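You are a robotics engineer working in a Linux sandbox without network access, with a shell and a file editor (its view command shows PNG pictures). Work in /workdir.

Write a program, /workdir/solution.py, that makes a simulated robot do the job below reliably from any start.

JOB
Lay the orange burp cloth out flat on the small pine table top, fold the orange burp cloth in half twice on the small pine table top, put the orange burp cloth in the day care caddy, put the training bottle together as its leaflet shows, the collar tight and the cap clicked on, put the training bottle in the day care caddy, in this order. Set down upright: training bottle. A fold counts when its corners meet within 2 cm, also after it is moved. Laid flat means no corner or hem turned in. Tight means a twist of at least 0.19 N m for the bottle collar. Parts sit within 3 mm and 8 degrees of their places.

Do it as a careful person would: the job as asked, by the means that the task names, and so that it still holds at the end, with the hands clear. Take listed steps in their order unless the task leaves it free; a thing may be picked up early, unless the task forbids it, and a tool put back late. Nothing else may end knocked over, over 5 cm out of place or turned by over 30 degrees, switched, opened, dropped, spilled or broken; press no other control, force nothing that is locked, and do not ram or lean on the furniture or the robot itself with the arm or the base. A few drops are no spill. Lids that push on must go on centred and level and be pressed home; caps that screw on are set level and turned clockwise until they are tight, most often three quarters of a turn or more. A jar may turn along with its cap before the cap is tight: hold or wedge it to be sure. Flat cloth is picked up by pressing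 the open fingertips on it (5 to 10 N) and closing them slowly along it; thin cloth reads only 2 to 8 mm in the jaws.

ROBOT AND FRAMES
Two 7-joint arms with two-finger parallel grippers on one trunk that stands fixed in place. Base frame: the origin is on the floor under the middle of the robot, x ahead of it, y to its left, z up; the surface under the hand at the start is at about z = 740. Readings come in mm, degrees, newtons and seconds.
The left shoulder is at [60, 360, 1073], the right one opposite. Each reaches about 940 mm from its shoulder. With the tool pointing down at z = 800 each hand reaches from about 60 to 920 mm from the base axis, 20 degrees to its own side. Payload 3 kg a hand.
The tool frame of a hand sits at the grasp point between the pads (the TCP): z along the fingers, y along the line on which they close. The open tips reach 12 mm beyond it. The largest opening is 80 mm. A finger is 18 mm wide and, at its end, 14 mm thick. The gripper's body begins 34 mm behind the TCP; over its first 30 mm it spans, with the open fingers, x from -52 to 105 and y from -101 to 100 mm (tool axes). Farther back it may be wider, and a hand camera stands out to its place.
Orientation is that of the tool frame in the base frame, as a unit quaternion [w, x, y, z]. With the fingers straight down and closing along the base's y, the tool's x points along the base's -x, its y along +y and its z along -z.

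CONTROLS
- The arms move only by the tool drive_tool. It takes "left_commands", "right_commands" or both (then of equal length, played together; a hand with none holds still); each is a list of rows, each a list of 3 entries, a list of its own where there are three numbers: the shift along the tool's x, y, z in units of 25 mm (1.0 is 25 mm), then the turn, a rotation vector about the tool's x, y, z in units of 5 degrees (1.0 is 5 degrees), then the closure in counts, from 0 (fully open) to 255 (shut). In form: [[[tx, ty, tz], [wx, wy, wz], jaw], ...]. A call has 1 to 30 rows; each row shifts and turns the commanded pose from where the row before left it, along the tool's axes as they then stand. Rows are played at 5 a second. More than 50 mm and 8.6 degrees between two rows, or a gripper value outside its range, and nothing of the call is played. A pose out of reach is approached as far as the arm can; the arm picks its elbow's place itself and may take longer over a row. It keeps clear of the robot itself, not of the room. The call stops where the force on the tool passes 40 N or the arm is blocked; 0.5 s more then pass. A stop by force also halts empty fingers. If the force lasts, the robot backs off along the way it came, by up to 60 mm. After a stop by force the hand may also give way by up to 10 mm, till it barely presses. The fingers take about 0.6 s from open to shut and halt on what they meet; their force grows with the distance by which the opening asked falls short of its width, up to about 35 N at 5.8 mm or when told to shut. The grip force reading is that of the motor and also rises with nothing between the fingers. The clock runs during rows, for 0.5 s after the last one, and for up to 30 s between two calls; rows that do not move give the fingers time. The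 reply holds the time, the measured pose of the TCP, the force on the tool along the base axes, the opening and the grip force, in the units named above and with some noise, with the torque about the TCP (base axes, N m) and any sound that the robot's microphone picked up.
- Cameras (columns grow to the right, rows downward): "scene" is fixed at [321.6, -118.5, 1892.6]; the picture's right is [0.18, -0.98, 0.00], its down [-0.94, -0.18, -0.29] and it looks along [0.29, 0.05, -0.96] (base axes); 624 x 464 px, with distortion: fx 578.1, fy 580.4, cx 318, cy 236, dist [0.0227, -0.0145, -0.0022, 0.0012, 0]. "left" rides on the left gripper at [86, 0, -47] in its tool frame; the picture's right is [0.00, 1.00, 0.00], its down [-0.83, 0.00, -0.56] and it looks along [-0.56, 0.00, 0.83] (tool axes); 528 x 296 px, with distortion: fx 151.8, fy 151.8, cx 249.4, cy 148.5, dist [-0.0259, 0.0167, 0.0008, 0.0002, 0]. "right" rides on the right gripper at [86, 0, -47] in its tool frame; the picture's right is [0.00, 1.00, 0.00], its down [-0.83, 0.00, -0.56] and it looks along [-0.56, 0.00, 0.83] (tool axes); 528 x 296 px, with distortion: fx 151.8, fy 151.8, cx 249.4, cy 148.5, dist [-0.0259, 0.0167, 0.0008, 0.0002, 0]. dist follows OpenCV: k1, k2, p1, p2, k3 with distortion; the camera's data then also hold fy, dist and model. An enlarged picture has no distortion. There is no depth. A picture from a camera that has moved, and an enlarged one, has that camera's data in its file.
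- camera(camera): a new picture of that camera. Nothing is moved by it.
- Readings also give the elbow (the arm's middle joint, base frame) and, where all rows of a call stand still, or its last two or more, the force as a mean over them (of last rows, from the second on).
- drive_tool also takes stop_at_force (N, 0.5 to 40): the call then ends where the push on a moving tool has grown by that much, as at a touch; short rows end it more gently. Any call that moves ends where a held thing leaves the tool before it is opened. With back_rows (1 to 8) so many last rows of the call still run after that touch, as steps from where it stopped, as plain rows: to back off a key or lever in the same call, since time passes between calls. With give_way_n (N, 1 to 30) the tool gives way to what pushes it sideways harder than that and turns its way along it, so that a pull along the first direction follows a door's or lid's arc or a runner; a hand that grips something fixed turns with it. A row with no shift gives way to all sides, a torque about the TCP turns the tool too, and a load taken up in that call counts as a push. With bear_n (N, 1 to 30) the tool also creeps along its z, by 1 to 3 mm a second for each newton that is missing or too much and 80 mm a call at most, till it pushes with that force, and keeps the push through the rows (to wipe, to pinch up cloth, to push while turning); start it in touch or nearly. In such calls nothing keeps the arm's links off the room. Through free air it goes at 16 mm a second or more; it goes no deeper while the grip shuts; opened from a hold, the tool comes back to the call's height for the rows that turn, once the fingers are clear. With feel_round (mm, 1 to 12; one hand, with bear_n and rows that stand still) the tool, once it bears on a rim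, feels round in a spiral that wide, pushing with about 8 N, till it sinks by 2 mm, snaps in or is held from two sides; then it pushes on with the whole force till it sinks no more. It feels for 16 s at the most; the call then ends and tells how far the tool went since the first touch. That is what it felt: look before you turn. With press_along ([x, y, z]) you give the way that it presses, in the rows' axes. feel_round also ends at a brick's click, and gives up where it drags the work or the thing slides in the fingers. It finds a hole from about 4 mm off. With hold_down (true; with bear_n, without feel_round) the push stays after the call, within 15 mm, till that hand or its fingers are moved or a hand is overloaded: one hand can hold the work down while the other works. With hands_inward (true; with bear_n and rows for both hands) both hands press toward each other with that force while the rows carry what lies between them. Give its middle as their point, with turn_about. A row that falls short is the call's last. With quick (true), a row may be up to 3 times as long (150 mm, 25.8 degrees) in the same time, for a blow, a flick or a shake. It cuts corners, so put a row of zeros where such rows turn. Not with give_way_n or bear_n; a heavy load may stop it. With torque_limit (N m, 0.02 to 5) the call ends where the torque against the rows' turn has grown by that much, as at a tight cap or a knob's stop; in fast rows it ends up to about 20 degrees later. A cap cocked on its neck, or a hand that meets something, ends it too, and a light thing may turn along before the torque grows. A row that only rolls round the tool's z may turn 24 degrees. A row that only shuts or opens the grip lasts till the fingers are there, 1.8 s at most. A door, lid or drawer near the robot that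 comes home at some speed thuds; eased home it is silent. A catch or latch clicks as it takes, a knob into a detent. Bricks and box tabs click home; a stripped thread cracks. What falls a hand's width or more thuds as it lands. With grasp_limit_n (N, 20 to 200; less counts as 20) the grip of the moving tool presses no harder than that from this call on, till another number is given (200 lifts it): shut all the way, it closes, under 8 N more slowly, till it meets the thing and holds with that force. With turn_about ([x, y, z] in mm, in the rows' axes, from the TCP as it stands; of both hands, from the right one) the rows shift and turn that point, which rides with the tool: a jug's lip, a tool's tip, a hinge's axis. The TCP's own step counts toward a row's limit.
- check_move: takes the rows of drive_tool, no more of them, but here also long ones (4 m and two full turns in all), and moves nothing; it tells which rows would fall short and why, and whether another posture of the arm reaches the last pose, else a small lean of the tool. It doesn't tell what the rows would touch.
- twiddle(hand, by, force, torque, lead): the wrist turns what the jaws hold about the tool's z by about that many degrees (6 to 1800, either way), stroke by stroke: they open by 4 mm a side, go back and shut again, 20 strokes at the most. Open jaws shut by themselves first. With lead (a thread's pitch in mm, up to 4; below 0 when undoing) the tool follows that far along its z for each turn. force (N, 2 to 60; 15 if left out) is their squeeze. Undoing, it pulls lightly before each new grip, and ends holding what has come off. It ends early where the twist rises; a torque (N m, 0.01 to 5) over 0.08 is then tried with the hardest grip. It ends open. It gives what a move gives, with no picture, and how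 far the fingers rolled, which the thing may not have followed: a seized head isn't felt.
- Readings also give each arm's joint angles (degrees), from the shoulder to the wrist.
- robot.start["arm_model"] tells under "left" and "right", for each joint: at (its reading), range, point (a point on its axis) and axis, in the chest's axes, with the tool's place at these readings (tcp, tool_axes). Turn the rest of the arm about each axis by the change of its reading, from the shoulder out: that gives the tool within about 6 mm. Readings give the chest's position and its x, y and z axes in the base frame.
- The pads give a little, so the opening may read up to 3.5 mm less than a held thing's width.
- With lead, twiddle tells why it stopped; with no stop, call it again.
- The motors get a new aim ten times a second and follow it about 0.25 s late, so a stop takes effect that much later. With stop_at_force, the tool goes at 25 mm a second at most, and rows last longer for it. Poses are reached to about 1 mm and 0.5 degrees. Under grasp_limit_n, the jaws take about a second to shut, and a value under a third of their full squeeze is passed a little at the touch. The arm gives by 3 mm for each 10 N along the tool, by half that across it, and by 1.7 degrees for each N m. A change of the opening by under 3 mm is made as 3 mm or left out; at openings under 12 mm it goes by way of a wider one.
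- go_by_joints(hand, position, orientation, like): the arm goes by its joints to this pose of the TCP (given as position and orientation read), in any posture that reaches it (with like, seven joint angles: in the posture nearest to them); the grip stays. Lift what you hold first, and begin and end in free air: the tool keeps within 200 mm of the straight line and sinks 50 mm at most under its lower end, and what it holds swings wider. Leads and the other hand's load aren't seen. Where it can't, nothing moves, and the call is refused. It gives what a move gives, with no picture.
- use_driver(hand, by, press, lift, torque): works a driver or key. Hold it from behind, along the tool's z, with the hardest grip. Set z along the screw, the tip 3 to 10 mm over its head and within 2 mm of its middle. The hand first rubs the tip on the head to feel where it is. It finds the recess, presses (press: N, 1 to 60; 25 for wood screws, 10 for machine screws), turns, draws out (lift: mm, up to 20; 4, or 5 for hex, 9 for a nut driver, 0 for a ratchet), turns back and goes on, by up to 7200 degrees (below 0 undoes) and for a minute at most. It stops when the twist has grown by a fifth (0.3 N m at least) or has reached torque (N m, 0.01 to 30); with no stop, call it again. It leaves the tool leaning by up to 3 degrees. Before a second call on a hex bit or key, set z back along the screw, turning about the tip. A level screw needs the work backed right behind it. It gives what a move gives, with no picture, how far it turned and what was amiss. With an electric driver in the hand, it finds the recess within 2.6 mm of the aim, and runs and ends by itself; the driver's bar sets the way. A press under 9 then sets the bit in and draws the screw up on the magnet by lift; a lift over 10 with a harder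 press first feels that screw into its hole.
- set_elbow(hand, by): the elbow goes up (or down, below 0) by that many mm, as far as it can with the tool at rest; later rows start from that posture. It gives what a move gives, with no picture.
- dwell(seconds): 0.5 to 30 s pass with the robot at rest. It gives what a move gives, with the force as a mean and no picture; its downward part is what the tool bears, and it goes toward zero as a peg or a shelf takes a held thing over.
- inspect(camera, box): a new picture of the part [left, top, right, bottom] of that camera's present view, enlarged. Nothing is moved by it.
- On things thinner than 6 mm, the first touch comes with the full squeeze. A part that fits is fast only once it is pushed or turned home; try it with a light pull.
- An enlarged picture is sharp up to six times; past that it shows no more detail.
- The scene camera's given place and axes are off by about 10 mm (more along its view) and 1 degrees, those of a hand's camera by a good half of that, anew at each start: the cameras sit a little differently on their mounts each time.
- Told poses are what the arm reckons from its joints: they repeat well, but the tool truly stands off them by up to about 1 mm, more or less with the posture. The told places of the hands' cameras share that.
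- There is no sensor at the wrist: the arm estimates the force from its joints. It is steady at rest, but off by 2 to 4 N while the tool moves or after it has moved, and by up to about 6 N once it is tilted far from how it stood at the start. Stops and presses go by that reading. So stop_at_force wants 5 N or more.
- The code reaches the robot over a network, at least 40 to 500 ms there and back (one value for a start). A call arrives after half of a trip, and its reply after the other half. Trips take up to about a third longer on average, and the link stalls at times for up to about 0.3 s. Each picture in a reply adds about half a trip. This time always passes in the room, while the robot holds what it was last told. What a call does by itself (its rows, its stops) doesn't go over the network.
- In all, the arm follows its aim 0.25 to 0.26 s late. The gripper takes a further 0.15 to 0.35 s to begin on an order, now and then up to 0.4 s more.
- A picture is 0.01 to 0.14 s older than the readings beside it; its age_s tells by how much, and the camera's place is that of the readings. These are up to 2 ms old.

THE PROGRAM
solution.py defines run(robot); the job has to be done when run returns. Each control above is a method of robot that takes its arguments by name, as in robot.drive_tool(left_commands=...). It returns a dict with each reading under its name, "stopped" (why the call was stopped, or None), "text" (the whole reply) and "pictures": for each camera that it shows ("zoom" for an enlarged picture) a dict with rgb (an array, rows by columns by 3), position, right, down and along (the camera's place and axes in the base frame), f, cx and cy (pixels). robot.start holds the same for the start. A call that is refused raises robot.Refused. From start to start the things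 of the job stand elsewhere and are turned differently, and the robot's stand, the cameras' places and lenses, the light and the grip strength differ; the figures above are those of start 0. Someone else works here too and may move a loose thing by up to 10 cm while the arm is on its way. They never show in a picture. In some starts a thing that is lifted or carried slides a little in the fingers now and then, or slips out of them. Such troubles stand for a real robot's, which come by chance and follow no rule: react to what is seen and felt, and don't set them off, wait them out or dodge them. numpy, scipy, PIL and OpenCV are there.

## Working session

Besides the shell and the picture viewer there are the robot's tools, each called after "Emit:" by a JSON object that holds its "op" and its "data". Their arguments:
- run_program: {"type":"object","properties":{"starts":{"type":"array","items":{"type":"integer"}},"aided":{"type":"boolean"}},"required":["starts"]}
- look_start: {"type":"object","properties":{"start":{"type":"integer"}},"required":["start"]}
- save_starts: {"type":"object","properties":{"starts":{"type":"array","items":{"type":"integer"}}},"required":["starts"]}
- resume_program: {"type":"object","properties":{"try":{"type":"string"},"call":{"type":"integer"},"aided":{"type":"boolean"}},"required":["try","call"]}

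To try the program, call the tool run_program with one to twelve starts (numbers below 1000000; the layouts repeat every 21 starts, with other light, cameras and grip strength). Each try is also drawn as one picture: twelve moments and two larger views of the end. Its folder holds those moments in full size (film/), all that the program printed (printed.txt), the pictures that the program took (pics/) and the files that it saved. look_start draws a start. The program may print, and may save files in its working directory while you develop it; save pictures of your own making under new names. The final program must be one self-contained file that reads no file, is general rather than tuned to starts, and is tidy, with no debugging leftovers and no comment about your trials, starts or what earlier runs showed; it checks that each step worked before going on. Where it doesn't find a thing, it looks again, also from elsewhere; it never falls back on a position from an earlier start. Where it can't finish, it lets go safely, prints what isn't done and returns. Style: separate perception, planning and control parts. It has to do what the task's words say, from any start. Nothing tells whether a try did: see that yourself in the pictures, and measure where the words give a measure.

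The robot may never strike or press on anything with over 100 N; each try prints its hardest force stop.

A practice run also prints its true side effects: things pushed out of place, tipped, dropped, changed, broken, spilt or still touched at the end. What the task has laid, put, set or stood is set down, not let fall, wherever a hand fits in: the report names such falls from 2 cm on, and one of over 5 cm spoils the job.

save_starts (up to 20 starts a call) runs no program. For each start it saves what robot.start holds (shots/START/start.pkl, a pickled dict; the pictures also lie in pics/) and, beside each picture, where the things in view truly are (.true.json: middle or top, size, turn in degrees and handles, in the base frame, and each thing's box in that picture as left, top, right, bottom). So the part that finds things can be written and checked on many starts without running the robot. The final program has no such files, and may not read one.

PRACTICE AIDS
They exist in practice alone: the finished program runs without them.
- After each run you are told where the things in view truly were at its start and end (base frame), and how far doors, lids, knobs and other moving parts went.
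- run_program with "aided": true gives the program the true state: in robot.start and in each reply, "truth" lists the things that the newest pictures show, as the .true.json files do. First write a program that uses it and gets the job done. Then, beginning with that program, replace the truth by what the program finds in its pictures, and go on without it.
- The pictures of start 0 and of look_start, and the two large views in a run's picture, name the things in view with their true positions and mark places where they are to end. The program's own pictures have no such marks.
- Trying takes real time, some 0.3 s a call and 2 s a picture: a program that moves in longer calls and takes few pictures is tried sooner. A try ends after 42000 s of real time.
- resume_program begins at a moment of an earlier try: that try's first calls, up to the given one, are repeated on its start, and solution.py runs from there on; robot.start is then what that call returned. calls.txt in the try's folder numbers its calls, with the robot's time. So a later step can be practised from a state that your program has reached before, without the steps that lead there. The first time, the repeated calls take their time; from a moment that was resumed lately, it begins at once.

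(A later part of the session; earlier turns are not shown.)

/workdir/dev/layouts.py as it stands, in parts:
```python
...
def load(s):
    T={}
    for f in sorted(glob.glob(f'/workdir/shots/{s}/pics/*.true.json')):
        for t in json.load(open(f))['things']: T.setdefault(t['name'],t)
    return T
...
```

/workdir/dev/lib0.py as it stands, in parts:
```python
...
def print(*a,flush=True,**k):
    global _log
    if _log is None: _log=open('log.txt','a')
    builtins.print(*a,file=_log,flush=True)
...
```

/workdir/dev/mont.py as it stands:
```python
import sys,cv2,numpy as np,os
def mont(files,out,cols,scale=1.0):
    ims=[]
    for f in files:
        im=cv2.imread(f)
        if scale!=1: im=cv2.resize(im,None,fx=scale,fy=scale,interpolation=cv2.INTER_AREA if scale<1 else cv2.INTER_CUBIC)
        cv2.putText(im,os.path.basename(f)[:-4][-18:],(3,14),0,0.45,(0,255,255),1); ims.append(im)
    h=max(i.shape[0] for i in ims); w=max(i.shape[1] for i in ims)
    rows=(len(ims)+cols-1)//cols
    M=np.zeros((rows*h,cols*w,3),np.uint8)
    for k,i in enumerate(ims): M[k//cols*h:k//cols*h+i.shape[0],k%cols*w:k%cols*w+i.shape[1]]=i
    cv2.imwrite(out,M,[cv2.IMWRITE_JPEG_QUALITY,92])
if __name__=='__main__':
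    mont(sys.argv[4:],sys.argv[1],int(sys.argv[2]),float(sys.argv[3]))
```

```bash
cd /workdir; cat dev/clothx.py; cat solution.py; cat dev/show.sh; cat dev/layouts.py; python3 dev/layouts.py
```

```text
from lib0 import *
class X:
    def __init__(s,robot,at=(610,-60,790)):
        s.b=Bot(robot); s.sc=s.b.cam('scene'); s.at=at
    def snap(s,P=None,hf=170):
        s.b.zoom_at('scene',s.sc,s.at if P is None else P,hf); t=s.b.truth['orange burp cloth']; c=np.array(t['own_corners'])
        print('   C',c.astype(int).tolist(),'top',t['top_z'],t['lies_open'],'gaps',[int(np.linalg.norm(c[i]-c[j])) for i,j in ((0,1),(3,2),(0,3),(1,2),(0,2),(1,3))]); return c[:,:2]
    def fold1(s,c,W=42,side=45,bias=4,F=7,z1=764,wipe=30):
        b=s.b
        u=unit(c[1]-c[0]+c[2]-c[3]); v=np.array([-u[1],u[0]]); yaw=np.degrees(np.arctan2(u[1],u[0]))
        P={'right':(c[1]+c[0])/2+side*v-bias*u,'left':(c[2]+c[3])/2-side*v-bias*u}; Y={'right':yaw-90,'left':yaw+90}
        b.jaw={'left':jaw(W),'right':jaw(W)}
        for z in (900,775): b.both([([*P['left'],z],down(Y['left']))],[([*P['right'],z],down(Y['right']))],step=25)
        b.pinch2(['left','right'],W,F=F,dw=6)
        p0={h:b.pose(h)[0] for h in P}; L=136-W/2
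        b.many({h:(p0[h]+[0,0,L+15],None) for h in P},14)
        way={h:lay(p0[h]+[*(-100*u),L],u,L,z1) for h in P}
        b.many({h:(way[h][0]+[0,0,5],None) for h in P},20)
        b.multi({h:[(q,down(Y[h])) for q in way[h]] for h in P},quiet=False)
        b.multi({h:[(None,None)]*1 for h in P},[14])
        b.many({h:(b.pose(h)[0]+[*(wipe*u),8],None) for h in P},6)
        b.many({h:(b.pose(h)[0]+[0,0,150],None) for h in P},30); return s.snap()
    def fold2(s,c,W=78,dx=75,F=12,bias=0,z1=768,**kw):
        b=s.b; h='right'
        v=unit(c[2]+c[3]-c[0]-c[1]); u=np.array([v[1],-v[0]]); yaw=np.degrees(np.arctan2(u[1],u[0]))
        P=c.mean(0)+dx*u-bias*v; b.jaw[h]=jaw(W)
        for z in (900,785): b.go(h,[*P,z],down(yaw),25)
        b.pinch3([h],W,F=F,**kw); s.snap([*P,760],55)
        p0=b.pose(h)[0]; L=186-24
        b.go(h,p0+[0,0,L*.4],None,12,quiet=False); s.snap()
        b.go(h,p0+[0,0,L+25],None,12,quiet=False); s.snap()
        way=lay(p0+[*(-130*v),L+10],v,L,z1,run=1.1)
        b.go(h,way[0]+[0,0,5],None,20)
        for a,z in ((0,12),(12,22)):
            b.multi({h:[(q,down(yaw)) for q in way[a:z]]}); s.snap()
        b.grip(h,20,n=1,quiet=True); b.rel(h,[*(40*v),12],6); b.rel(h,[0,0,150],30); c=s.snap()
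        s.snap([*c.mean(0),745],70); return c
import sys; sys.path.insert(0,'/workdir/dev')
from clothx import *
def run(robot):
    x=X(robot); c=x.snap(); b=x.b
    W=48; side=18
    u=unit(c[1]-c[0]+c[2]-c[3]); v=np.array([-u[1],u[0]]); yaw=np.degrees(np.arctan2(u[1],u[0]))
    P={'right':(c[1]+c[0])/2+side*v,'left':(c[2]+c[3])/2-side*v}; Y={'right':yaw-90,'left':yaw+90}
    b.jaw={'left':jaw(W),'right':jaw(W)}
    for z in (900,775): b.both([([*P['left'],z],down(Y['left']))],[([*P['right'],z],down(Y['right']))],step=25)
    b.pinch2(['left','right'],W,F=11,dw=8)
    p0={h:b.pose(h)[0]*[1,1,0]+[0,0,753] for h in P}
    def at(s,z,t): return {h:(p0[h]+[*(s*u-6*v),z],tip(down(Y[h]),u,t)) for h in P}
    def seg(a,c,n):
        W=[at(*(np.array(a)+(np.array(c)-a)*(i+1)/n)) for i in range(n)]
        b.multi({h:[w[h] for w in W] for h in P})
    b.many(at(0,135,0),16); x.snap()
    for name,pts in [('plain',[(-130,118,0),(-80,98,0),(30,30,0),(70,11,0),(110,11,0)]),
                     ('tilt',[(-130,118,0),(-80,98,10),(10,55,35),(60,30,35),(110,30,35)]),
                     ('high',[(-130,118,0),(-80,98,0),(-10,70,0),(50,50,0),(110,50,0)]),
                     ('hightilt',[(-130,118,0),(-80,98,20),(-20,70,45),(40,55,45),(100,55,45)])]:
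        print(name); b.many(at(-130,135,0),25); last=(-130,135,0)
        for k,p in enumerate(pts):
            seg(last,p,int(max(2,np.hypot(p[0]-last[0],p[1]-last[1])/12,abs(p[2]-last[2])/6))); last=p
            if k>=2: x.snap()
        b.many(at(0,135,0),25)
#!/bin/bash
# usage: show.sh cols scale [glob]
cd /workdir; R=$(ls -d runs/* | tail -1); echo $R; cut -c1-${W:-190} $R/log.txt | tail -${N:-60}
python3 dev/mont.py view/a.jpg ${1:-4} ${2:-0.7} $(ls $R/pics/${3:-*zoom}.png | tail -${M:-16})
import json,glob,numpy as np
def load(s):
    T={}
    for f in sorted(glob.glob(f'/workdir/shots/{s}/pics/*.true.json')):
        for t in json.load(open(f))['things']: T.setdefault(t['name'],t)
    return T
if __name__=='__main__':
  for s in range(21):
    T=load(s); c=np.array(T['small pine table top']['top'][:2])
    cl=np.array(T['orange burp cloth']['own_corners'])[:,:2]
    P=' '.join(f"{n.split()[-1][:4]}({T[n]['centre'][0]-c[0]:.0f},{T[n]['centre'][1]-c[1]:.0f})" for n in ['training bottle','name band','handle ring','air vent','bottle nipple','bottle collar','travel cap','bottle leaflet'] if n in T)
    print(s,c.astype(int),'c0',(cl[0]-c).astype(int),'c2',(cl[2]-c).astype(int),'r0=%d'%np.hypot(*(cl[0]+[17,22]-[60,-360])),P, T.get('bottle leaflet',{}).get('yaw'))
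0 [710 -82] c0 [-269  -92] c2 [-90 121] r0=449 bott(-122,200) band(30,204) ring(-252,254) vent(-292,421) nipp(-143,378) coll(-51,315) cap(119,361) None
1 [760 -82] c0 [-201  -93] c2 [12 85] r0=555 bott(-116,205) band(61,293) ring(-320,378) vent(-204,269) nipp(-296,258) coll(-199,381) cap(-48,379) leaf(193,6) -96.0
2 [810 -32] c0 [-198  -82] c2 [-42 149] r0=628 bott(-79,316) band(-31,206) ring(-312,304) vent(-124,419) nipp(12,324) coll(-175,208) cap(-265,442) None
3 [ 710 -133] c0 [-182 -126] c2 [-24 102] r0=500 bott(46,453) band(-17,195) ring(-288,238) vent(-169,392) nipp(-131,186) coll(-102,296) cap(-9,350) None
4 [760 -32] c0 [-205 -128] c2 [-67 114] r0=558 bott(82,336) band(3,198) ring(-118,360) vent(-278,339) nipp(-320,197) coll(-102,202) cap(-14,364) None
5 [610 -82] c0 [-221 -112] c2 [-27  86] r0=393 bott(-121,375) band(7,151) ring(-264,280) vent(-262,403) nipp(-134,256) coll(88,372) cap(85,287) leaf(239,99) -88.0
6 [710 -83] c0 [-257 -127] c2 [-65  74] r0=444 bott(-72,381) band(49,293) ring(-255,255) vent(-233,400) nipp(-73,260) coll(32,460) cap(31,166) None
7 [710 -82] c0 [-248 -125] c2 [-84  99] r0=454 bott(-91,315) band(61,121) ring(-246,362) vent(-123,394) nipp(-268,238) coll(70,370) cap(-28,398) leaf(231,-31) -92.0
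8 [ 810 -132] c0 [-172 -135] c2 [-5 86] r0=606 bott(-18,384) band(-94,241) ring(-302,291) vent(-257,413) nipp(-197,260) coll(-164,343) cap(5,264) None
9 [760 -33] c0 [-186 -132] c2 [-11  84] r0=573 bott(-109,252) band(20,266) ring(-276,330) vent(-217,216) nipp(-191,375) coll(-93,376) cap(102,401) leaf(193,-55) -101.0
10 [610 -83] c0 [-283  -78] c2 [-98 129] r0=359 bott(-180,229) band(-47,306) ring(-279,300) vent(-56,396) nipp(45,156) coll(-182,347) cap(190,273) None
11 [610 -82] c0 [-232 -129] c2 [-62  91] r0=376 bott(-286,457) band(5,166) ring(-290,307) vent(-196,349) nipp(-124,251) coll(-120,353) cap(20,337) leaf(203,-46) -88.0
12 [ 710 -133] c0 [-217  -90] c2 [-31 117] r0=477 bott(-151,258) band(76,197) ring(-274,268) vent(-79,415) nipp(-206,370) coll(159,345) cap(-31,218) None
13 [710 -33] c0 [-258 -101] c2 [-49  84] r0=478 bott(-141,297) band(-58,188) ring(-252,338) vent(56,300) nipp(-217,208) coll(-110,401) cap(53,377) None
14 [710 -83] c0 [-174  -75] c2 [ 14 130] r0=541 bott(136,358) band(-146,225) ring(-253,343) vent(-167,302) nipp(-299,215) coll(18,201) cap(25,368) None
15 [760 -82] c0 [-255 -114] c2 [-51  76] r0=498 bott(-139,313) band(14,193) ring(-273,367) vent(-287,228) nipp(-152,230) coll(-124,405) cap(47,313) None
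16 [710 -82] c0 [-242 -130] c2 [-50  72] r0=457 bott(-68,224) band(68,183) ring(-235,322) vent(-246,428) nipp(-234,227) coll(-120,351) cap(43,392) leaf(237,-36) -87.0
17 [710 -33] c0 [-193 -136] c2 [-27  88] r0=519 bott(-88,247) band(32,266) ring(-319,410) vent(-299,285) nipp(166,282) coll(-199,234) cap(-139,408) leaf(189,-38) -85.0
18 [610 -82] c0 [-292  -89] c2 [-101  113] r0=346 bott(-69,293) band(155,346) ring(-302,371) vent(-195,229) nipp(32,245) coll(-295,240) cap(183,248) leaf(184,-75) -96.0
19 [710 -82] c0 [-215  -65] c2 [-27 140] r0=509 bott(-182,272) band(-56,177) ring(-312,281) vent(-217,424) nipp(-87,291) coll(-102,380) cap(55,441) None
20 [ 660 -132] c0 [-266 -110] c2 [-63  80] r0=377 bott(-130,246) band(-24,434) ring(-249,305) vent(-196,460) nipp(-125,355) coll(-20,325) cap(136,384) leaf(188,-54) -99.0
```

View /workdir/start0/pics/000_scene.png

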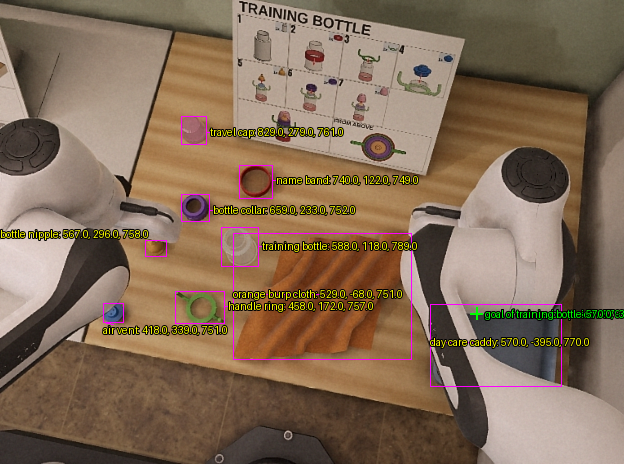

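```bash
cd /workdir; cat start0/pics/000_scene.json; ls start0 start0/pics; python3 -c "
import json
d=json.load(open('shots/1/pics/000_scene.true.json'))
for t in d['things']: print(t)
print({k:v for k,v in d.items() if k!='things'})
"; ls runs/027_start15 runs/027_start15/pics; cat runs/027_start15/log.txt | cut -c1-200 | tail -40
```

```text
{"position": [321.6, -118.5, 1892.6], "right": [0.1833, -0.9831, 0.0], "down": [-0.9393, -0.1751, -0.295], "along": [0.29, 0.0541, -0.9555], "f": 578.1, "cx": 318.0, "cy": 236.0, "fy": 580.4, "dist": [0.0227, -0.0145, -0.0022, 0.0012, 0], "model": "radial", "age_s": 0.047}start0:
pics

start0/pics:
000_left.json
000_left.png
000_right.json
000_right.png
000_scene.json
000_scene.png
{'name': 'orange burp cloth', 'centre': [664.0, -87.0, 751.0], 'corners': [[542.0, 93.0, 742.0], [559.0, -175.0, 741.0], [785.0, -267.0, 745.0], [772.0, 3.0, 741.0]], 'top_z': 776.0, 'own_corners': [[559.0, -175.0, 741.0], [785.0, -267.0, 745.0], [772.0, 3.0, 741.0], [542.0, 93.0, 742.0]], 'lies_open': 0.6, 'box': [259, 248, 365, 305]}
{'name': 'small pine table top', 'top': [760.0, -82.0, 740.0], 'size': [925.0, 710.0], 'yaw': 90.0}
{'name': 'day caddy', 'top': [620.0, -395.0, 744.0], 'size': [202.0, 332.0], 'yaw': -90.0}
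{'name': 'training bottle', 'centre': [644.0, 123.0, 789.0], 'size': [64.0, 64.0, 98.0], 'yaw': -90.0, 'tilt': 0, 'foot_top_z': [740.0, 838.0], 'box': [283, 257, 316, 312]}
{'name': 'name band', 'centre': [821.0, 211.0, 749.0], 'size': [65.0, 65.0, 18.0], 'yaw': -139.0, 'tilt': 0, 'foot_top_z': [740.0, 758.0], 'box': [181, 300, 216, 322]}
{'name': 'handle ring', 'centre': [440.0, 296.0, 757.0], 'size': [115.0, 60.0, 34.0], 'yaw': -94.0, 'tilt': 0, 'foot_top_z': [740.0, 774.0], 'box': [373, 322, 409, 364]}
{'name': 'air vent', 'centre': [556.0, 187.0, 751.0], 'size': [41.0, 41.0, 22.0], 'yaw': -126.0, 'tilt': 0, 'foot_top_z': [740.0, 762.0], 'box': [325, 309, 347, 326]}
{'name': 'bottle nipple', 'centre': [464.0, 176.0, 758.0], 'size': [41.0, 41.0, 37.0], 'yaw': -54.0, 'tilt': 0, 'foot_top_z': [740.0, 777.0], 'box': [374, 305, 395, 329]}
{'name': 'bottle collar', 'centre': [561.0, 299.0, 752.0], 'size': [54.0, 54.0, 24.0], 'yaw': -146.0, 'tilt': 0, 'foot_top_z': [740.0, 764.0], 'box': [303, 328, 335, 354]}
{'name': 'travel cap', 'centre': [712.0, 297.0, 761.0], 'size': [53.0, 53.0, 43.0], 'yaw': -85.0, 'tilt': 0, 'foot_top_z': [740.0, 783.0], 'box': [221, 312, 251, 344]}
{'name': 'day care caddy', 'centre': [620.0, -395.0, 770.0], 'size': [210.0, 340.0, 60.0], 'yaw': -90.0, 'tilt': 0, 'foot_top_z': [740.0, 800.0], 'box': [288, 211, 422, 256]}
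{'name': 'chocolate chip blondie', 'centre': [660.0, 483.0, 754.0], 'size': [42.0, 64.0, 20.0], 'yaw': -93.0, 'tilt': 0, 'foot_top_z': [744.0, 764.0], 'box': [198, 368, 250, 398]}
{'name': 'lemon bar', 'centre': [550.0, 483.0, 754.0], 'size': [42.0, 64.0, 20.0], 'yaw': -89.0, 'tilt': 0, 'foot_top_z': [744.0, 764.0], 'box': [272, 376, 322, 407]}
{'name': 'bottle leaflet', 'centre': [953.0, -76.0, 873.0], 'size': [420.0, 193.0, 265.0], 'yaw': -96.0, 'tilt': 0, 'foot_top_z': [740.0, 1005.0], 'box': [109, 147, 269, 300]}
{'name': 'small baking sheet', 'centre': [605.0, 520.0, 746.0], 'size': [170.0, 250.0, 12.0], 'yaw': -90.0, 'tilt': 0, 'foot_top_z': [740.0, 752.0], 'box': [139, 364, 352, 454]}
{'name': 'raspberry bar', 'centre': [660.0, 558.0, 754.0], 'size': [42.0, 64.0, 20.0], 'yaw': -91.0, 'tilt': 0, 'foot_top_z': [744.0, 764.0], 'box': [175, 393, 231, 425]}
{'time_s': 0.0}
runs/027_start15:
calls.txt
film
film.png
log.txt
pics
printed.txt
solution.py

runs/027_start15/pics:
039_zoom.json
039_zoom.png
040_scene.json
040_scene.png
041_zoom.json
041_zoom.png
055_zoom.json
055_zoom.png
057_zoom.json
057_zoom.png
060_zoom.json
060_zoom.png
064_zoom.json
064_zoom.png
066_zoom.json
066_zoom.png
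071_zoom.json
071_zoom.png
072_zoom.json
072_zoom.png
   C [[553, -251, 741], [557, -253, 741], [560, 117, 742], [544, 117, 741]] top 759.0 0.5 gaps [4, 16, 368, 370, 368, 370]
[69.2/14] touch right [613.3, -67.3, 754.4] F=[-1.0, -0.1, 1.5] w=78.1 g=0.4 ['stopped in row 8 (right hand): the force on the tool changed by as muc']
[70.4/18] multi right [613.8, -67.1, 754.0] F=[-3.6, -0.2, 12.0] w=78.4 g=0.0 
[73.6/31] multi right [614.7, -66.1, 753.9] F=[0.7, 0.1, 10.2] w=33.9 g=0.1 
[74.4/34] ease right [612.4, -67.1, 754.4] F=[0.5, -0.9, -0.1] w=33.9 g=0.1 
[75.2/37] ease right [612.6, -67.3, 756.8] F=[0.3, -0.1, -1.5] w=33.9 g=0.0 
[76.7/43] multi right [612.6, -67.2, 758.0] F=[-1.5, 1.3, 1.0] w=2.5 g=42.9 
   C [[543, -205, 741], [562, -210, 741], [549, 86, 742], [529, 76, 741]] top 785.0 0.4 gaps [19, 22, 281, 296, 291, 287]
[78.7/54] go right [612.4, -67.2, 821.9] F=[-0.8, 0.9, -3.0] w=2.5 g=42.8 
   C [[545, -180, 741], [564, -186, 741], [545, 56, 743], [527, 45, 741]] top 847.0 0.34 gaps [19, 21, 225, 242, 236, 233]
[81.7/67] go right [613.3, -66.9, 945.6] F=[-2.3, 1.3, -2.3] w=2.5 g=43.5 
   C [[549, -89, 786], [579, -81, 771], [551, -72, 773], [530, -70, 792]] top 971.0 0.07 gaps [34, 28, 27, 29, 21, 54]
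   C [[552, -162, 741], [579, -145, 740], [566, -151, 741], [529, -115, 741]] top 887.0 0.15 gaps [31, 51, 52, 14, 17, 58]
   C [[548, -112, 741], [579, -121, 741], [562, -123, 741], [533, -98, 741]] top 795.0 0.23 gaps [32, 38, 20, 17, 17, 51]
   C [[549, -114, 741], [579, -122, 741], [562, -123, 741], [533, -98, 741]] top 773.0 0.26 gaps [31, 38, 22, 17, 15, 51]
   C [[549, -114, 741], [579, -122, 741], [562, -123, 741], [533, -98, 741]] top 773.0 0.26 gaps [31, 38, 22, 17, 15, 51]
```

```bash
cd /workdir; for r in runs/00[5-9]* runs/01[0-8]*; do echo "=== $r"; grep -v '^import\|^from' $r/solution.py | cut -c1-210 | head -24; done | head -230
```

```text
=== runs/005_start19
def run(robot):
    b=Bot(robot); sc=robot.start['pictures']['scene']; h='left'
    B=np.array(b.truth['training bottle']['centre'][:2])
    def snap(*n):
        b.zoom_at('scene',sc,[*B,815],90); b.tell('training bottle',*n)
    def pick(n,tip,w,yaw=0,lim=20):
        c=b.truth[n]['centre']
        b.jaw[h]=jaw(w)
        b.path(h,[([*b.pose(h)[0][:2],930],None),([c[0],c[1],930],down(yaw)),([c[0],c[1],800],down(yaw))])
        b.go(h,[c[0],c[1],752+tip],down(yaw),15,tag='at '+n,quiet=False)
        b.grip(h,0,grasp_limit_n=lim)
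        b.go(h,[c[0],c[1],930],down(yaw),30,quiet=False)
        b.cam(h)
    def over(z,yaw=0):
        b.go(h,[*B,930],down(yaw)); b.go(h,[*B,z],down(yaw),20,quiet=False); b.go(h,[*B,z],down(yaw),20,quiet=False)
    pick('name band',11,80)
    over(868)
    snap('name band')
    b.go(h,[*B,795],down(0),5,quiet=False,stop_at_force=6)
    snap('name band')
    b.grip(h,80); b.rel(h,[0,0,100]); snap('name band')
    y=b.truth['handle ring']['yaw']; y=(y+90)%180-90
    pick('handle ring',1,80,y)
    over(858); snap('handle ring')
=== runs/006_start19
def run(robot):
    b=Bot(robot); sc=b.cam('scene'); h='left'
    B=np.array(b.truth['training bottle']['centre'][:2])
    def snap(*n):
        b.zoom_at('scene',sc,[*B,835],70); b.tell('training bottle',*n)
    def pick(n,tip,w,yaw=0,lim=20):
        c=b.truth[n]['centre']
        b.jaw[h]=jaw(w)
        b.path(h,[([*b.pose(h)[0][:2],930],None),([c[0],c[1],930],down(yaw)),([c[0],c[1],800],down(yaw))])
        b.go(h,[c[0],c[1],752+tip],down(yaw),10,tag='at '+n,quiet=False)
        b.grip(h,0,grasp_limit_n=lim)
        r=b.go(h,[c[0],c[1],930],down(yaw),30,quiet=False)
        assert not r['stopped']
        b.cam(h)
    def over(z,yaw=0):
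        b.go(h,[*B,930],down(yaw)); b.go(h,[*B,z],down(yaw),10,quiet=False)
    pick('air vent',15.5,50)
    over(872); snap('air vent')
    b.go(h,[*B,845],down(0),4,quiet=False,stop_at_force=6); snap('air vent')
    b.grip(h,50); b.rel(h,[0,0,80]); snap('air vent')
    pick('bottle nipple',5,56)
    over(876); snap('bottle nipple')
    b.go(h,[*B,850],down(0),4,quiet=False,stop_at_force=6); snap('bottle nipple')
    b.grip(h,56); b.rel(h,[0,0,80]); snap('bottle nipple')
=== runs/007_start19
def run(robot):
    b=Bot(robot); sc=b.cam('scene'); h='left'
    B=np.array(b.truth['training bottle']['centre'][:2])
    def snap(*n):
        b.zoom_at('scene',sc,[*B,835],70); b.tell(*n)
    def pick(n,tip,w,yaw=0,lim=20):
        c=b.truth[n]['centre']
        b.jaw[h]=jaw(w)
        b.path(h,[([*b.pose(h)[0][:2],930],None),([c[0],c[1],930],down(yaw)),([c[0],c[1],800],down(yaw))])
        b.go(h,[c[0],c[1],752+tip],down(yaw),10,tag='at '+n,quiet=False)
        b.grip(h,0,grasp_limit_n=lim)
        r=b.go(h,[c[0],c[1],930],down(yaw),30,quiet=False)
        assert not r['stopped']
        b.cam(h)
    def over(z,yaw=0):
        b.go(h,[*B,930],down(yaw)); b.go(h,[*B,z],down(yaw),10,quiet=False)
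    pick('bottle nipple',5,56,-45)
    over(876); snap('bottle nipple')
    b.go(h,[*B,850],down(0),4,quiet=False,stop_at_force=6); snap('bottle nipple')
    b.grip(h,56); b.rel(h,[0,0,80]); snap('bottle nipple')
    pick('bottle collar',10,80,lim=200)
    over(905,100); snap('bottle collar')
    b.go(h,[*B,840],down(100),4,quiet=False,stop_at_force=6); snap('bottle collar')
    for i in range(9):
=== runs/008_start19
def run(robot):
    b=Bot(robot); sc=robot.start['pictures']['scene']
    c=b.cloth(); d=unit(c[2,:2]-c[0,:2])
    def snap(): b.zoom_at('scene',sc,[*c[:,:2].mean(0),770],150); b.cloth()
    snap()
    pl=c[2,:2]-25*d; pr=c[0,:2]+25*d
    b.jaw={'left':255,'right':255}
    b.both([([*pl,950],down(-90))],[([*pr,950],down(0))],quiet=False)
    b.both([([*pl,790],down(-90))],[([*pr,790],down(0))],quiet=False)
    b.go('left',[*pl,745],None,4,stop_at_force=6,quiet=False)
    b.go('right',[*pr,745],None,4,stop_at_force=6,quiet=False)
    snap()
    Z=[[0,0,0],[0,0,0],255]
    b.drive('hold',left_commands=[Z]*3,bear_n=6,hold_down=True)
    for i in range(5):
        rows=b.rows('right',[(b.pose('right')[0]-[*(35*d),0],None)],7)
        b.drive('drag',right_commands=rows,bear_n=5); snap()
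    b.both([(b.pose('left')[0]+[0,0,150],None)],[(b.pose('right')[0]+[0,0,150],None)]); snap()
    b.cam('right');b.cam('left')
=== runs/009_start19
def run(robot):
    b=Bot(robot); sc=b.cam('scene')
    c=b.cloth()[:,:2]; u=unit(c[1]-c[0]+c[2]-c[3]); v=np.array([-u[1],u[0]]); yaw=np.degrees(np.arctan2(u[1],u[0]))
    def snap(P=None,hf=150): b.zoom_at('scene',sc,[*c.mean(0),790] if P is None else P,hf); b.cloth()
    W=30
    P={'right':c[0]+12*u+35*v,'left':c[3]+12*u-35*v}; sg={'right':1,'left':-1}
    b.jaw={'left':jaw(W),'right':jaw(W)}
    for z in (900,775):
        b.both([([*P['left'],z],down(yaw))],[([*P['right'],z],down(yaw))],quiet=False)
    for h in P: b.go(h,[*P[h],745],None,4,stop_at_force=6,quiet=False)
    snap([*P['left'],760],50); b.cam('left')
    n=10
    b.multi({h:[(b.pose(h)[0]+[*(sg[h]*v*W/2*min(1,(i+1)/n)),0],None) for i in range(n+3)] for h in P},[W*max(0,1-(i+1)/n) for i in range(n+3)],quiet=False,bear_n=7)
    snap([*P['left'],760],50); b.cam('left')
    p0={h:b.pose(h)[0] for h in P}
    L=270-24
    def arc(t): return np.array([*(u*L*(1-np.cos(t))/2),np.sin(t)*L/2*0.85+12*t/np.pi])
    T=np.linspace(0,np.pi,25)
    for seg in (T[1:5],T[5:13],T[13:21],T[21:]):
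        b.multi({h:[(p0[h]+arc(t),down(yaw)) for t in seg] for h in P},quiet=False); snap()
    b.cam('left')
    b.multi({h:[(b.pose(h)[0]-[*(sg[h]*v*W/2*min(1,(i+1)/5)),0],None) for i in range(7)] for h in P},[W*min(1,(i+1)/5) for i in range(7)],quiet=False)
    snap()
    b.both([(b.pose('left')[0]+[0,0,150],None)],[(b.pose('right')[0]+[0,0,150],None)]); snap()
=== runs/010_start19
def run(robot):
    b=Bot(robot); sc=b.cam('scene')
    c=b.cloth()[:,:2]; u=unit(c[1]-c[0]+c[2]-c[3]); v=np.array([-u[1],u[0]]); yaw=np.degrees(np.arctan2(u[1],u[0]))
    def snap(P=None,hf=150): b.zoom_at('scene',sc,[*c.mean(0),790] if P is None else P,hf); b.cloth()
    W=20; a=5+W/2; s=13
    P={'right':c[0]+a*u+s*v,'left':c[3]+a*u-s*v}; Y={'right':yaw-90,'left':yaw+90}
    b.jaw={'left':jaw(W),'right':jaw(W)}
    for z in (900,765):
        b.both([([*P['left'],z],down(Y['left']))],[([*P['right'],z],down(Y['right']))],quiet=False,step=25)
    for h in P:
        b.drive('bear',**{h+'_commands':[[[0,0,0],[0,0,0],jaw(W)]]*8},bear_n=7)
        b.drive('shut',**{h+'_commands':[[[0,0,0],[0,0,0],jaw(w)] for w in (14,7,0,0)]},bear_n=7); b.jaw[h]=255
    snap([*P['left'],760],40)
    p0={h:b.pose(h)[0] for h in P}
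    L=270-2*a
    def arc(t): return np.array([*(u*L*(1-np.cos(t))/2),np.sin(t)*L/2*0.85+6*t/np.pi])
    T=np.linspace(0,np.pi,25)
    for seg in (T[1:3],T[3:13],T[13:21],T[21:]):
        b.multi({h:[(p0[h]+arc(t),down(Y[h])) for t in seg] for h in P},quiet=False); snap(*((b.pose('left')[0]-[0,0,10],40) if len(seg)<5 else ()))
    b.multi({h:[(None,None)]*2 for h in P},[24,24],quiet=False)
    snap(b.pose('left')[0]-[0,0,10],40)
    b.both([(b.pose('left')[0]+[0,0,150],None)],[(b.pose('right')[0]+[0,0,150],None)]); snap()
    b.cam('right');b.cam('left')
=== runs/011_start19
def run(robot):
    b=Bot(robot); sc=b.cam('scene')
    c=b.cloth()[:,:2]; u=unit(c[1]-c[0]+c[2]-c[3]); v=np.array([-u[1],u[0]]); yaw=np.degrees(np.arctan2(u[1],u[0]))
    log=open('log.txt','w')
    def snap(P=None,hf=150): b.zoom_at('scene',sc,[*c.mean(0),790] if P is None else P,hf)
    def rep(h,tag,r): print(tag,r['time'],'z',r[h+'_position'][2],'F',r[h+'_force'],'w',r[h+'_width'],r[h+'_grasp_force'],(r['stopped'] or '')[:90],file=log,flush=True)
    def test(h,P,Y,W,extra,steps):
        b.jaw[h]=jaw(W)
        b.go(h,[*b.pose(h)[0][:2],830]); b.go(h,[*P,830],down(Y)); b.go(h,[*P,758],None,15)
        print('TEST',h,P,Y,W,extra,steps,file=log)
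        rep(h,'touch',b.go(h,[*P,748],None,1,stop_at_force=5))
        for i in range(extra):
            rep(h,'deeper',b.drive(quiet=True,**{h+'_commands':[[[0,0,1/25],[0,0,0],jaw(W)]]+[[[0,0,0],[0,0,0],jaw(W)]]*2}))
        for w in steps:
            rep(h,'shut',b.drive(quiet=True,**{h+'_commands':[[[0,0,0],[0,0,0],jaw(x)] for x in w]}))
        b.jaw[h]=255
        rep(h,'lift',b.rel(h,[0,0,25],8)); snap(b.pose(h)[0]-[0,0,12],40)
        b.rel(h,[0,0,-21],8); b.grip(h,W,quiet=True); b.rel(h,[0,0,70]); snap([*P,760],40)
    cm=c[3]+150*u
    test('left',c[3]+24*u-13*v,yaw+90,36,2,[[28],[20],[12],[0]])
    c=b.cloth()[:,:2]
    test('left',c[3]+130*u-12*v,yaw+90,36,3,[[0]])
    c=b.cloth()[:,:2]
    b.go('left',[500,250,1000],down(0))
=== runs/012_start19
def run(robot):
    b=Bot(robot)
    log=open('log.txt','w')
    def rep(h,tag,r): print(tag,r['time'],'z',r[h+'_position'][2],'F',r[h+'_force'],'w',r[h+'_width'],r[h+'_joint angles'] if tag=='touch' else '',(r['stopped'] or '')[:90] if tag!='touch' else '',file=log,flus
    def test(h,P,Y,W):
        b.jaw[h]=jaw(W)
        b.go(h,[*b.pose(h)[0][:2],800]); b.go(h,[*P,800],down(Y)); b.go(h,[*P,758],None,15)
        print('TEST',h,P,Y,W,file=log)
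        rep(h,'touch',b.drive(quiet=True,**{h+'_commands':[[[0,0,1/25],[0,0,0],jaw(W)]]*10},stop_at_force=5))
        for i in range(3):
            rep(h,'deeper',b.drive(quiet=True,**{h+'_commands':[[[0,0,1/25],[0,0,0],jaw(W)]]+[[[0,0,0],[0,0,0],jaw(W)]]*3}))
        rep(h,'dwell',b.upd(robot.dwell(seconds=1)))
    b.go('left',[500,250,1000],down(0))
    test('right',[405,-260],-90,0)
    test('right',[440,-240],-90,36)
    test('right',[440,-140],-90,36)
    test('right',[600,-200],-90,36)
    test('right',[740,-200],-90,36)
    test('right',[440,-240],0,36)
    b.rel('right',[0,0,100])
=== runs/013_start15
def run(robot):
    b=Bot(robot); sc=robot.start['pictures']['scene']
    c=b.cloth()[:,:2]
    T=np.array([[470,-246],[740,-246],[740,126],[470,126.]])
    def snap(P=None,hf=130): b.zoom_at('scene',sc,[*T.mean(0),780] if P is None else P,hf); return b.cloth()[:,:2]
    d=unit(c[2]-c[0]); D=unit(T[2]-T[0])
    Y={'left':90,'right':-90}
    b.jaw={'left':255,'right':255}
    for z in (950,790): b.both([([*(c[2]-28*d),z],down(90))],[([*(c[0]+28*d),z],down(-90))])
    b.touch(['left','right'],762,1.5)
    pl,pr=b.pose('left')[0],b.pose('right')[0]
    n=25
    b.multi({'left':[(pl+(np.array([*(T[2]-28*D),pl[2]])-pl)*(i+1)/n,None) for i in range(n)],'right':[(pr+(np.array([*(T[0]+28*D),pr[2]])-pr)*(i+1)/n,None) for i in range(n)]},quiet=False,bear_n=5)
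    b.both([(b.pose('left')[0]+[0,0,150],None)],[(b.pose('right')[0]+[0,0,150],None)]); c=snap()
    u=unit(c[1]-c[0]+c[2]-c[3]); v=np.array([-u[1],u[0]]); yaw=np.degrees(np.arctan2(u[1],u[0]))
    W=36; a=6+W/2; s=13
    P={'right':c[1]-a*u+s*v,'left':c[2]-a*u-s*v}; G={'right':c[0]+a*u+s*v,'left':c[3]+a*u-s*v}; Y={'right':yaw-90,'left':yaw+90}
    b.jaw={'left':jaw(W),'right':jaw(W)}
    for z in (900,775): b.both([([*P['left'],z],down(Y['left']))],[([*P['right'],z],down(Y['right']))],step=25)
    b.pinch(['left','right'],W)
    snap([*P['left'],760],40)
    p0={h:b.pose(h)[0] for h in P}
    def arc(h,t): return np.array([*((G[h]-P[h])*(1-np.cos(t))/2),np.sin(t)*95+10*t/np.pi])
    TT=np.linspace(0,np.pi,25)
=== runs/014_start15
def run(robot):
    b=Bot(robot); sc=b.cam('scene')
    def snap(P=None,hf=130): b.zoom_at('scene',sc,[600,-60,780] if P is None else P,hf); return b.cloth()[:,:2]
    c=snap()
    trials=[(1,'A',44,14,7,4),(3,'A',44,14,7,4),(0,'D',44,26,7,4),(1,'D',36,26,7,4),(3,'D',56,26,7,6),(0,'A',36,14,10,4),(1,'A',56,10,7,6),(3,'A',36,14,7,8)]
    for k,kind,W,m,F,dw in trials:
        h='right' if k<2 else 'left'
        u=unit(c[[1,0,3,2][k]]-c[k]); v=unit(c[[3,2,1,0][k]]-c[k])
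        if kind=='A': P=c[k]+(m+W/2)*u+14*v; d=u
        else: d=unit(u+v); P=c[k]+(m+W/2)*d
        yaw=np.degrees(np.arctan2(d[1],d[0]))+90
        yaw=(yaw+(180 if h=='right' else 0))%180-(180 if h=='right' else 0)
        if yaw>110: yaw-=180
        b.jaw[h]=jaw(W)
```

```bash
cd /workdir; for r in runs/009* runs/010* runs/013* ; do echo "=== $r"; cat $r/log.txt $r/printed.txt 2>/dev/null | grep -E 'CLOTH|multi' | cut -c1-200 | head -14; done; python3 dev/mont.py view/a.jpg 4 0.6 $(ls runs/009*/pics/*zoom.png) $(ls runs/013*/pics/*zoom.png)
```

```text
=== runs/009_start19
   CLOTH [[381, -273, 741], [651, -310, 741], [686, 55, 741], [420, 97, 741]] top 746.0 open 0.97 sides [273. 367. 269. 372.] diag [448. 468.] {}
   CLOTH [[381, -272, 740], [651, -310, 741], [686, 55, 741], [420, 97, 741]] top 745.0 open 0.97 sides [273. 367. 269. 371.] diag [447. 468.] {}
[36.5 /26] multi left p=[424.4, 46.0, 754.4] F=[-0.5, -0.3, 1.4] T=[-0.05, 0.1, 0.15] w=2.0 g=0.0 ['stops so far: 1, the hardest at 62 N', 'stopped in row 13 (right hand): the force on the tool passed
[36.5 /26] multi right p=[400.5, -224.5, 753.6] F=[-3.9, -3.1, 18.5] T=[0.11, 0.09, 0.11] w=1.8 g=34.3 ['stops so far: 1, the hardest at 62 N', 'stopped in row 13 (right hand): the force on the tool p
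   CLOTH [[381, -233, 741], [638, -314, 741], [686, 53, 741], [417, 87, 741]] top 758.0 open 0.94 sides [269. 370. 271. 322.] diag [418. 458.] {}
[38.4 /34] multi left p=[441.5, 43.8, 808.2] F=[0.1, 1.0, 0.6] T=[-0.25, -0.08, 0.05] w=0.0 g=28.7 ['stops so far: 1, the hardest at 62 N']
[38.4 /34] multi right p=[416.7, -227.2, 807.5] F=[-0.6, -0.6, -1.0] T=[0.11, -0.14, 0.06] w=1.8 g=33.8 ['stops so far: 1, the hardest at 62 N']
   CLOTH [[400, -230, 784], [638, -314, 741], [686, 53, 741], [418, 88, 741]] top 807.0 open 0.92 sides [256. 370. 270. 321.] diag [405. 458.] {}
[40.8 /42] multi left p=[546.0, 27.5, 865.4] F=[0.1, 0.4, 1.1] T=[-0.08, -0.02, 0.11] w=0.0 g=28.0 ['stops so far: 1, the hardest at 62 N']
[40.8 /42] multi right p=[522.3, -242.8, 864.7] F=[-1.8, -0.6, -0.5] T=[0.04, -0.22, 0.09] w=1.8 g=34.1 ['stops so far: 1, the hardest at 62 N']
   CLOTH [[507, -246, 841], [638, -314, 741], [668, 53, 741], [393, 25, 742]] top 864.0 open 0.73 sides [178. 368. 276. 310.] diag [354. 418.] {}
[43.2 /49] multi left p=[651.1, 12.9, 816.7] F=[0.6, 0.1, 0.9] T=[0.0, 0.02, 0.01] w=0.0 g=28.4 ['stops so far: 1, the hardest at 62 N']
[43.2 /49] multi right p=[626.9, -257.7, 815.5] F=[-1.6, -0.9, -0.4] T=[0.11, -0.17, 0.06] w=1.8 g=33.4 ['stops so far: 1, the hardest at 62 N']
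   CLOTH [[612, -263, 792], [638, -314, 741], [657, 52, 741], [402, -48, 741]] top 815.0 open 0.6 sides [ 77. 366. 274. 305.] diag [322. 356.] {}
=== runs/010_start19
   CLOTH [[381, -273, 741], [651, -310, 741], [686, 55, 741], [420, 97, 741]] top 746.0 open 0.97 sides [273. 367. 269. 372.] diag [448. 468.] {}
   CLOTH [[378, -273, 740], [648, -311, 741], [686, 55, 741], [423, 97, 740]] top 745.0 open 0.98 sides [273. 368. 266. 373.] diag [450. 466.] {}
[46.5 /46] multi left p=[436.9, 81.5, 778.8] F=[0.4, 0.1, 1.7] T=[-0.08, 0.12, 0.15] w=0.0 g=18.4 ['stops so far: 2, the hardest at 61 N']
[46.5 /46] multi right p=[403.7, -262.3, 780.5] F=[-1.1, -1.9, -0.8] T=[0.23, -0.11, -0.03] w=0.0 g=20.0 ['stops so far: 2, the hardest at 61 N']
   CLOTH [[378, -273, 741], [648, -311, 741], [686, 55, 741], [419, 97, 741]] top 744.0 open 0.98 sides [273. 368. 270. 372.] diag [450. 468.] {}
[49.3 /49] multi left p=[551.4, 64.8, 859.1] F=[-0.2, -0.1, 1.0] T=[-0.08, -0.07, 0.06] w=0.0 g=18.7 ['stops so far: 2, the hardest at 61 N']
[49.3 /49] multi right p=[518.3, -278.8, 859.2] F=[0.6, -0.6, -1.2] T=[0.05, 0.03, -0.01] w=0.0 g=19.7 ['stops so far: 2, the hardest at 61 N']
   CLOTH [[378, -273, 741], [648, -311, 741], [686, 55, 741], [419, 97, 741]] top 744.0 open 0.98 sides [273. 368. 270. 372.] diag [450. 468.] {}
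[51.8 /51] multi left p=[654.6, 48.6, 810.6] F=[-0.3, 0.1, 1.2] T=[-0.01, -0.1, 0.16] w=0.0 g=18.9 ['stops so far: 2, the hardest at 61 N']
[51.8 /51] multi right p=[621.6, -294.7, 809.7] F=[-0.3, -1.2, -1.4] T=[0.15, -0.04, 0.13] w=0.0 g=20.6 ['stops so far: 2, the hardest at 61 N']
   CLOTH [[378, -273, 741], [648, -311, 741], [686, 55, 741], [419, 97, 741]] top 744.0 open 0.98 sides [273. 368. 270. 372.] diag [450. 468.] {}
[53.5 /54] multi left p=[669.2, 46.8, 766.7] F=[1.1, 1.4, 0.2] T=[-0.21, -0.03, 0.13] w=0.0 g=19.2 ['stops so far: 3, the hardest at 61 N', 'stopped in row 4 (right hand): the force on the tool passed
[53.5 /54] multi right p=[636.9, -296.5, 765.6] F=[0.8, -0.6, -0.4] T=[0.07, 0.1, -0.02] w=0.0 g=20.0 ['stops so far: 3, the hardest at 61 N', 'stopped in row 4 (right hand): the force on the tool pas
   CLOTH [[378, -273, 741], [648, -311, 741], [686, 55, 741], [419, 97, 741]] top 744.0 open 0.98 sides [273. 368. 270. 372.] diag [450. 468.] {}
=== runs/013_start15
   CLOTH [[505, -196, 741], [737, -275, 746], [709, -6, 741], [475, 71, 742]] top 776.0 open 0.59 sides [245. 270. 246. 269.] diag [279. 434.] {}
[19.5/40] multi left [722.4, 101.7, 753.1] F=[-0.2, -1.3, 3.4] w=0.0 g=33.0 
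[19.5/40] multi right [488.1, -221.8, 753.6] F=[-0.5, 2.5, 4.4] w=0.0 g=32.4 
   CLOTH [[470, -242, 741], [747, -252, 741], [740, 121, 741], [464, 119, 741]] top 749.0 open 0.97 sides [277. 373. 276. 361.] diag [452. 467.] {}
   CLOTH [[490, -256, 741], [754, -251, 741], [738, 123, 741], [465, 111, 741]] top 745.0 open 0.97 sides [264. 374. 273. 368.] diag [453. 463.] {}
[38.8/82] multi left [711.4, 108.6, 792.2] F=[-0.2, 1.1, 0.6] w=0.0 g=34.1 
[38.8/82] multi right [719.3, -237.5, 776.8] F=[-1.5, 1.8, -2.8] w=0.0 g=33.1 
   CLOTH [[490, -256, 741], [760, -249, 741], [738, 123, 741], [465, 111, 741]] top 745.0 open 0.97 sides [270. 373. 273. 368.] diag [453. 465.] {}
[41.6/85] multi left [600.5, 106.4, 868.1] F=[-0.1, 1.3, 0.0] w=0.0 g=33.1 
[41.6/85] multi right [609.8, -233.0, 854.1] F=[0.4, 1.1, -1.0] w=0.0 g=32.9 
   CLOTH [[490, -256, 741], [760, -249, 741], [738, 123, 741], [465, 111, 741]] top 745.0 open 0.97 sides [270. 373. 273. 368.] diag [453. 465.] {}
[44.0/88] multi left [502.1, 105.4, 822.9] F=[-0.1, 0.3, 0.9] w=0.0 g=32.8 
[44.0/88] multi right [509.0, -228.6, 810.3] F=[0.1, -0.4, 0.7] w=0.0 g=33.6 
   CLOTH [[490, -256, 741], [760, -249, 741], [738, 123, 741], [465, 111, 741]] top 745.0 open 0.97 sides [270. 373. 273. 368.] diag [453. 465.] {}
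```

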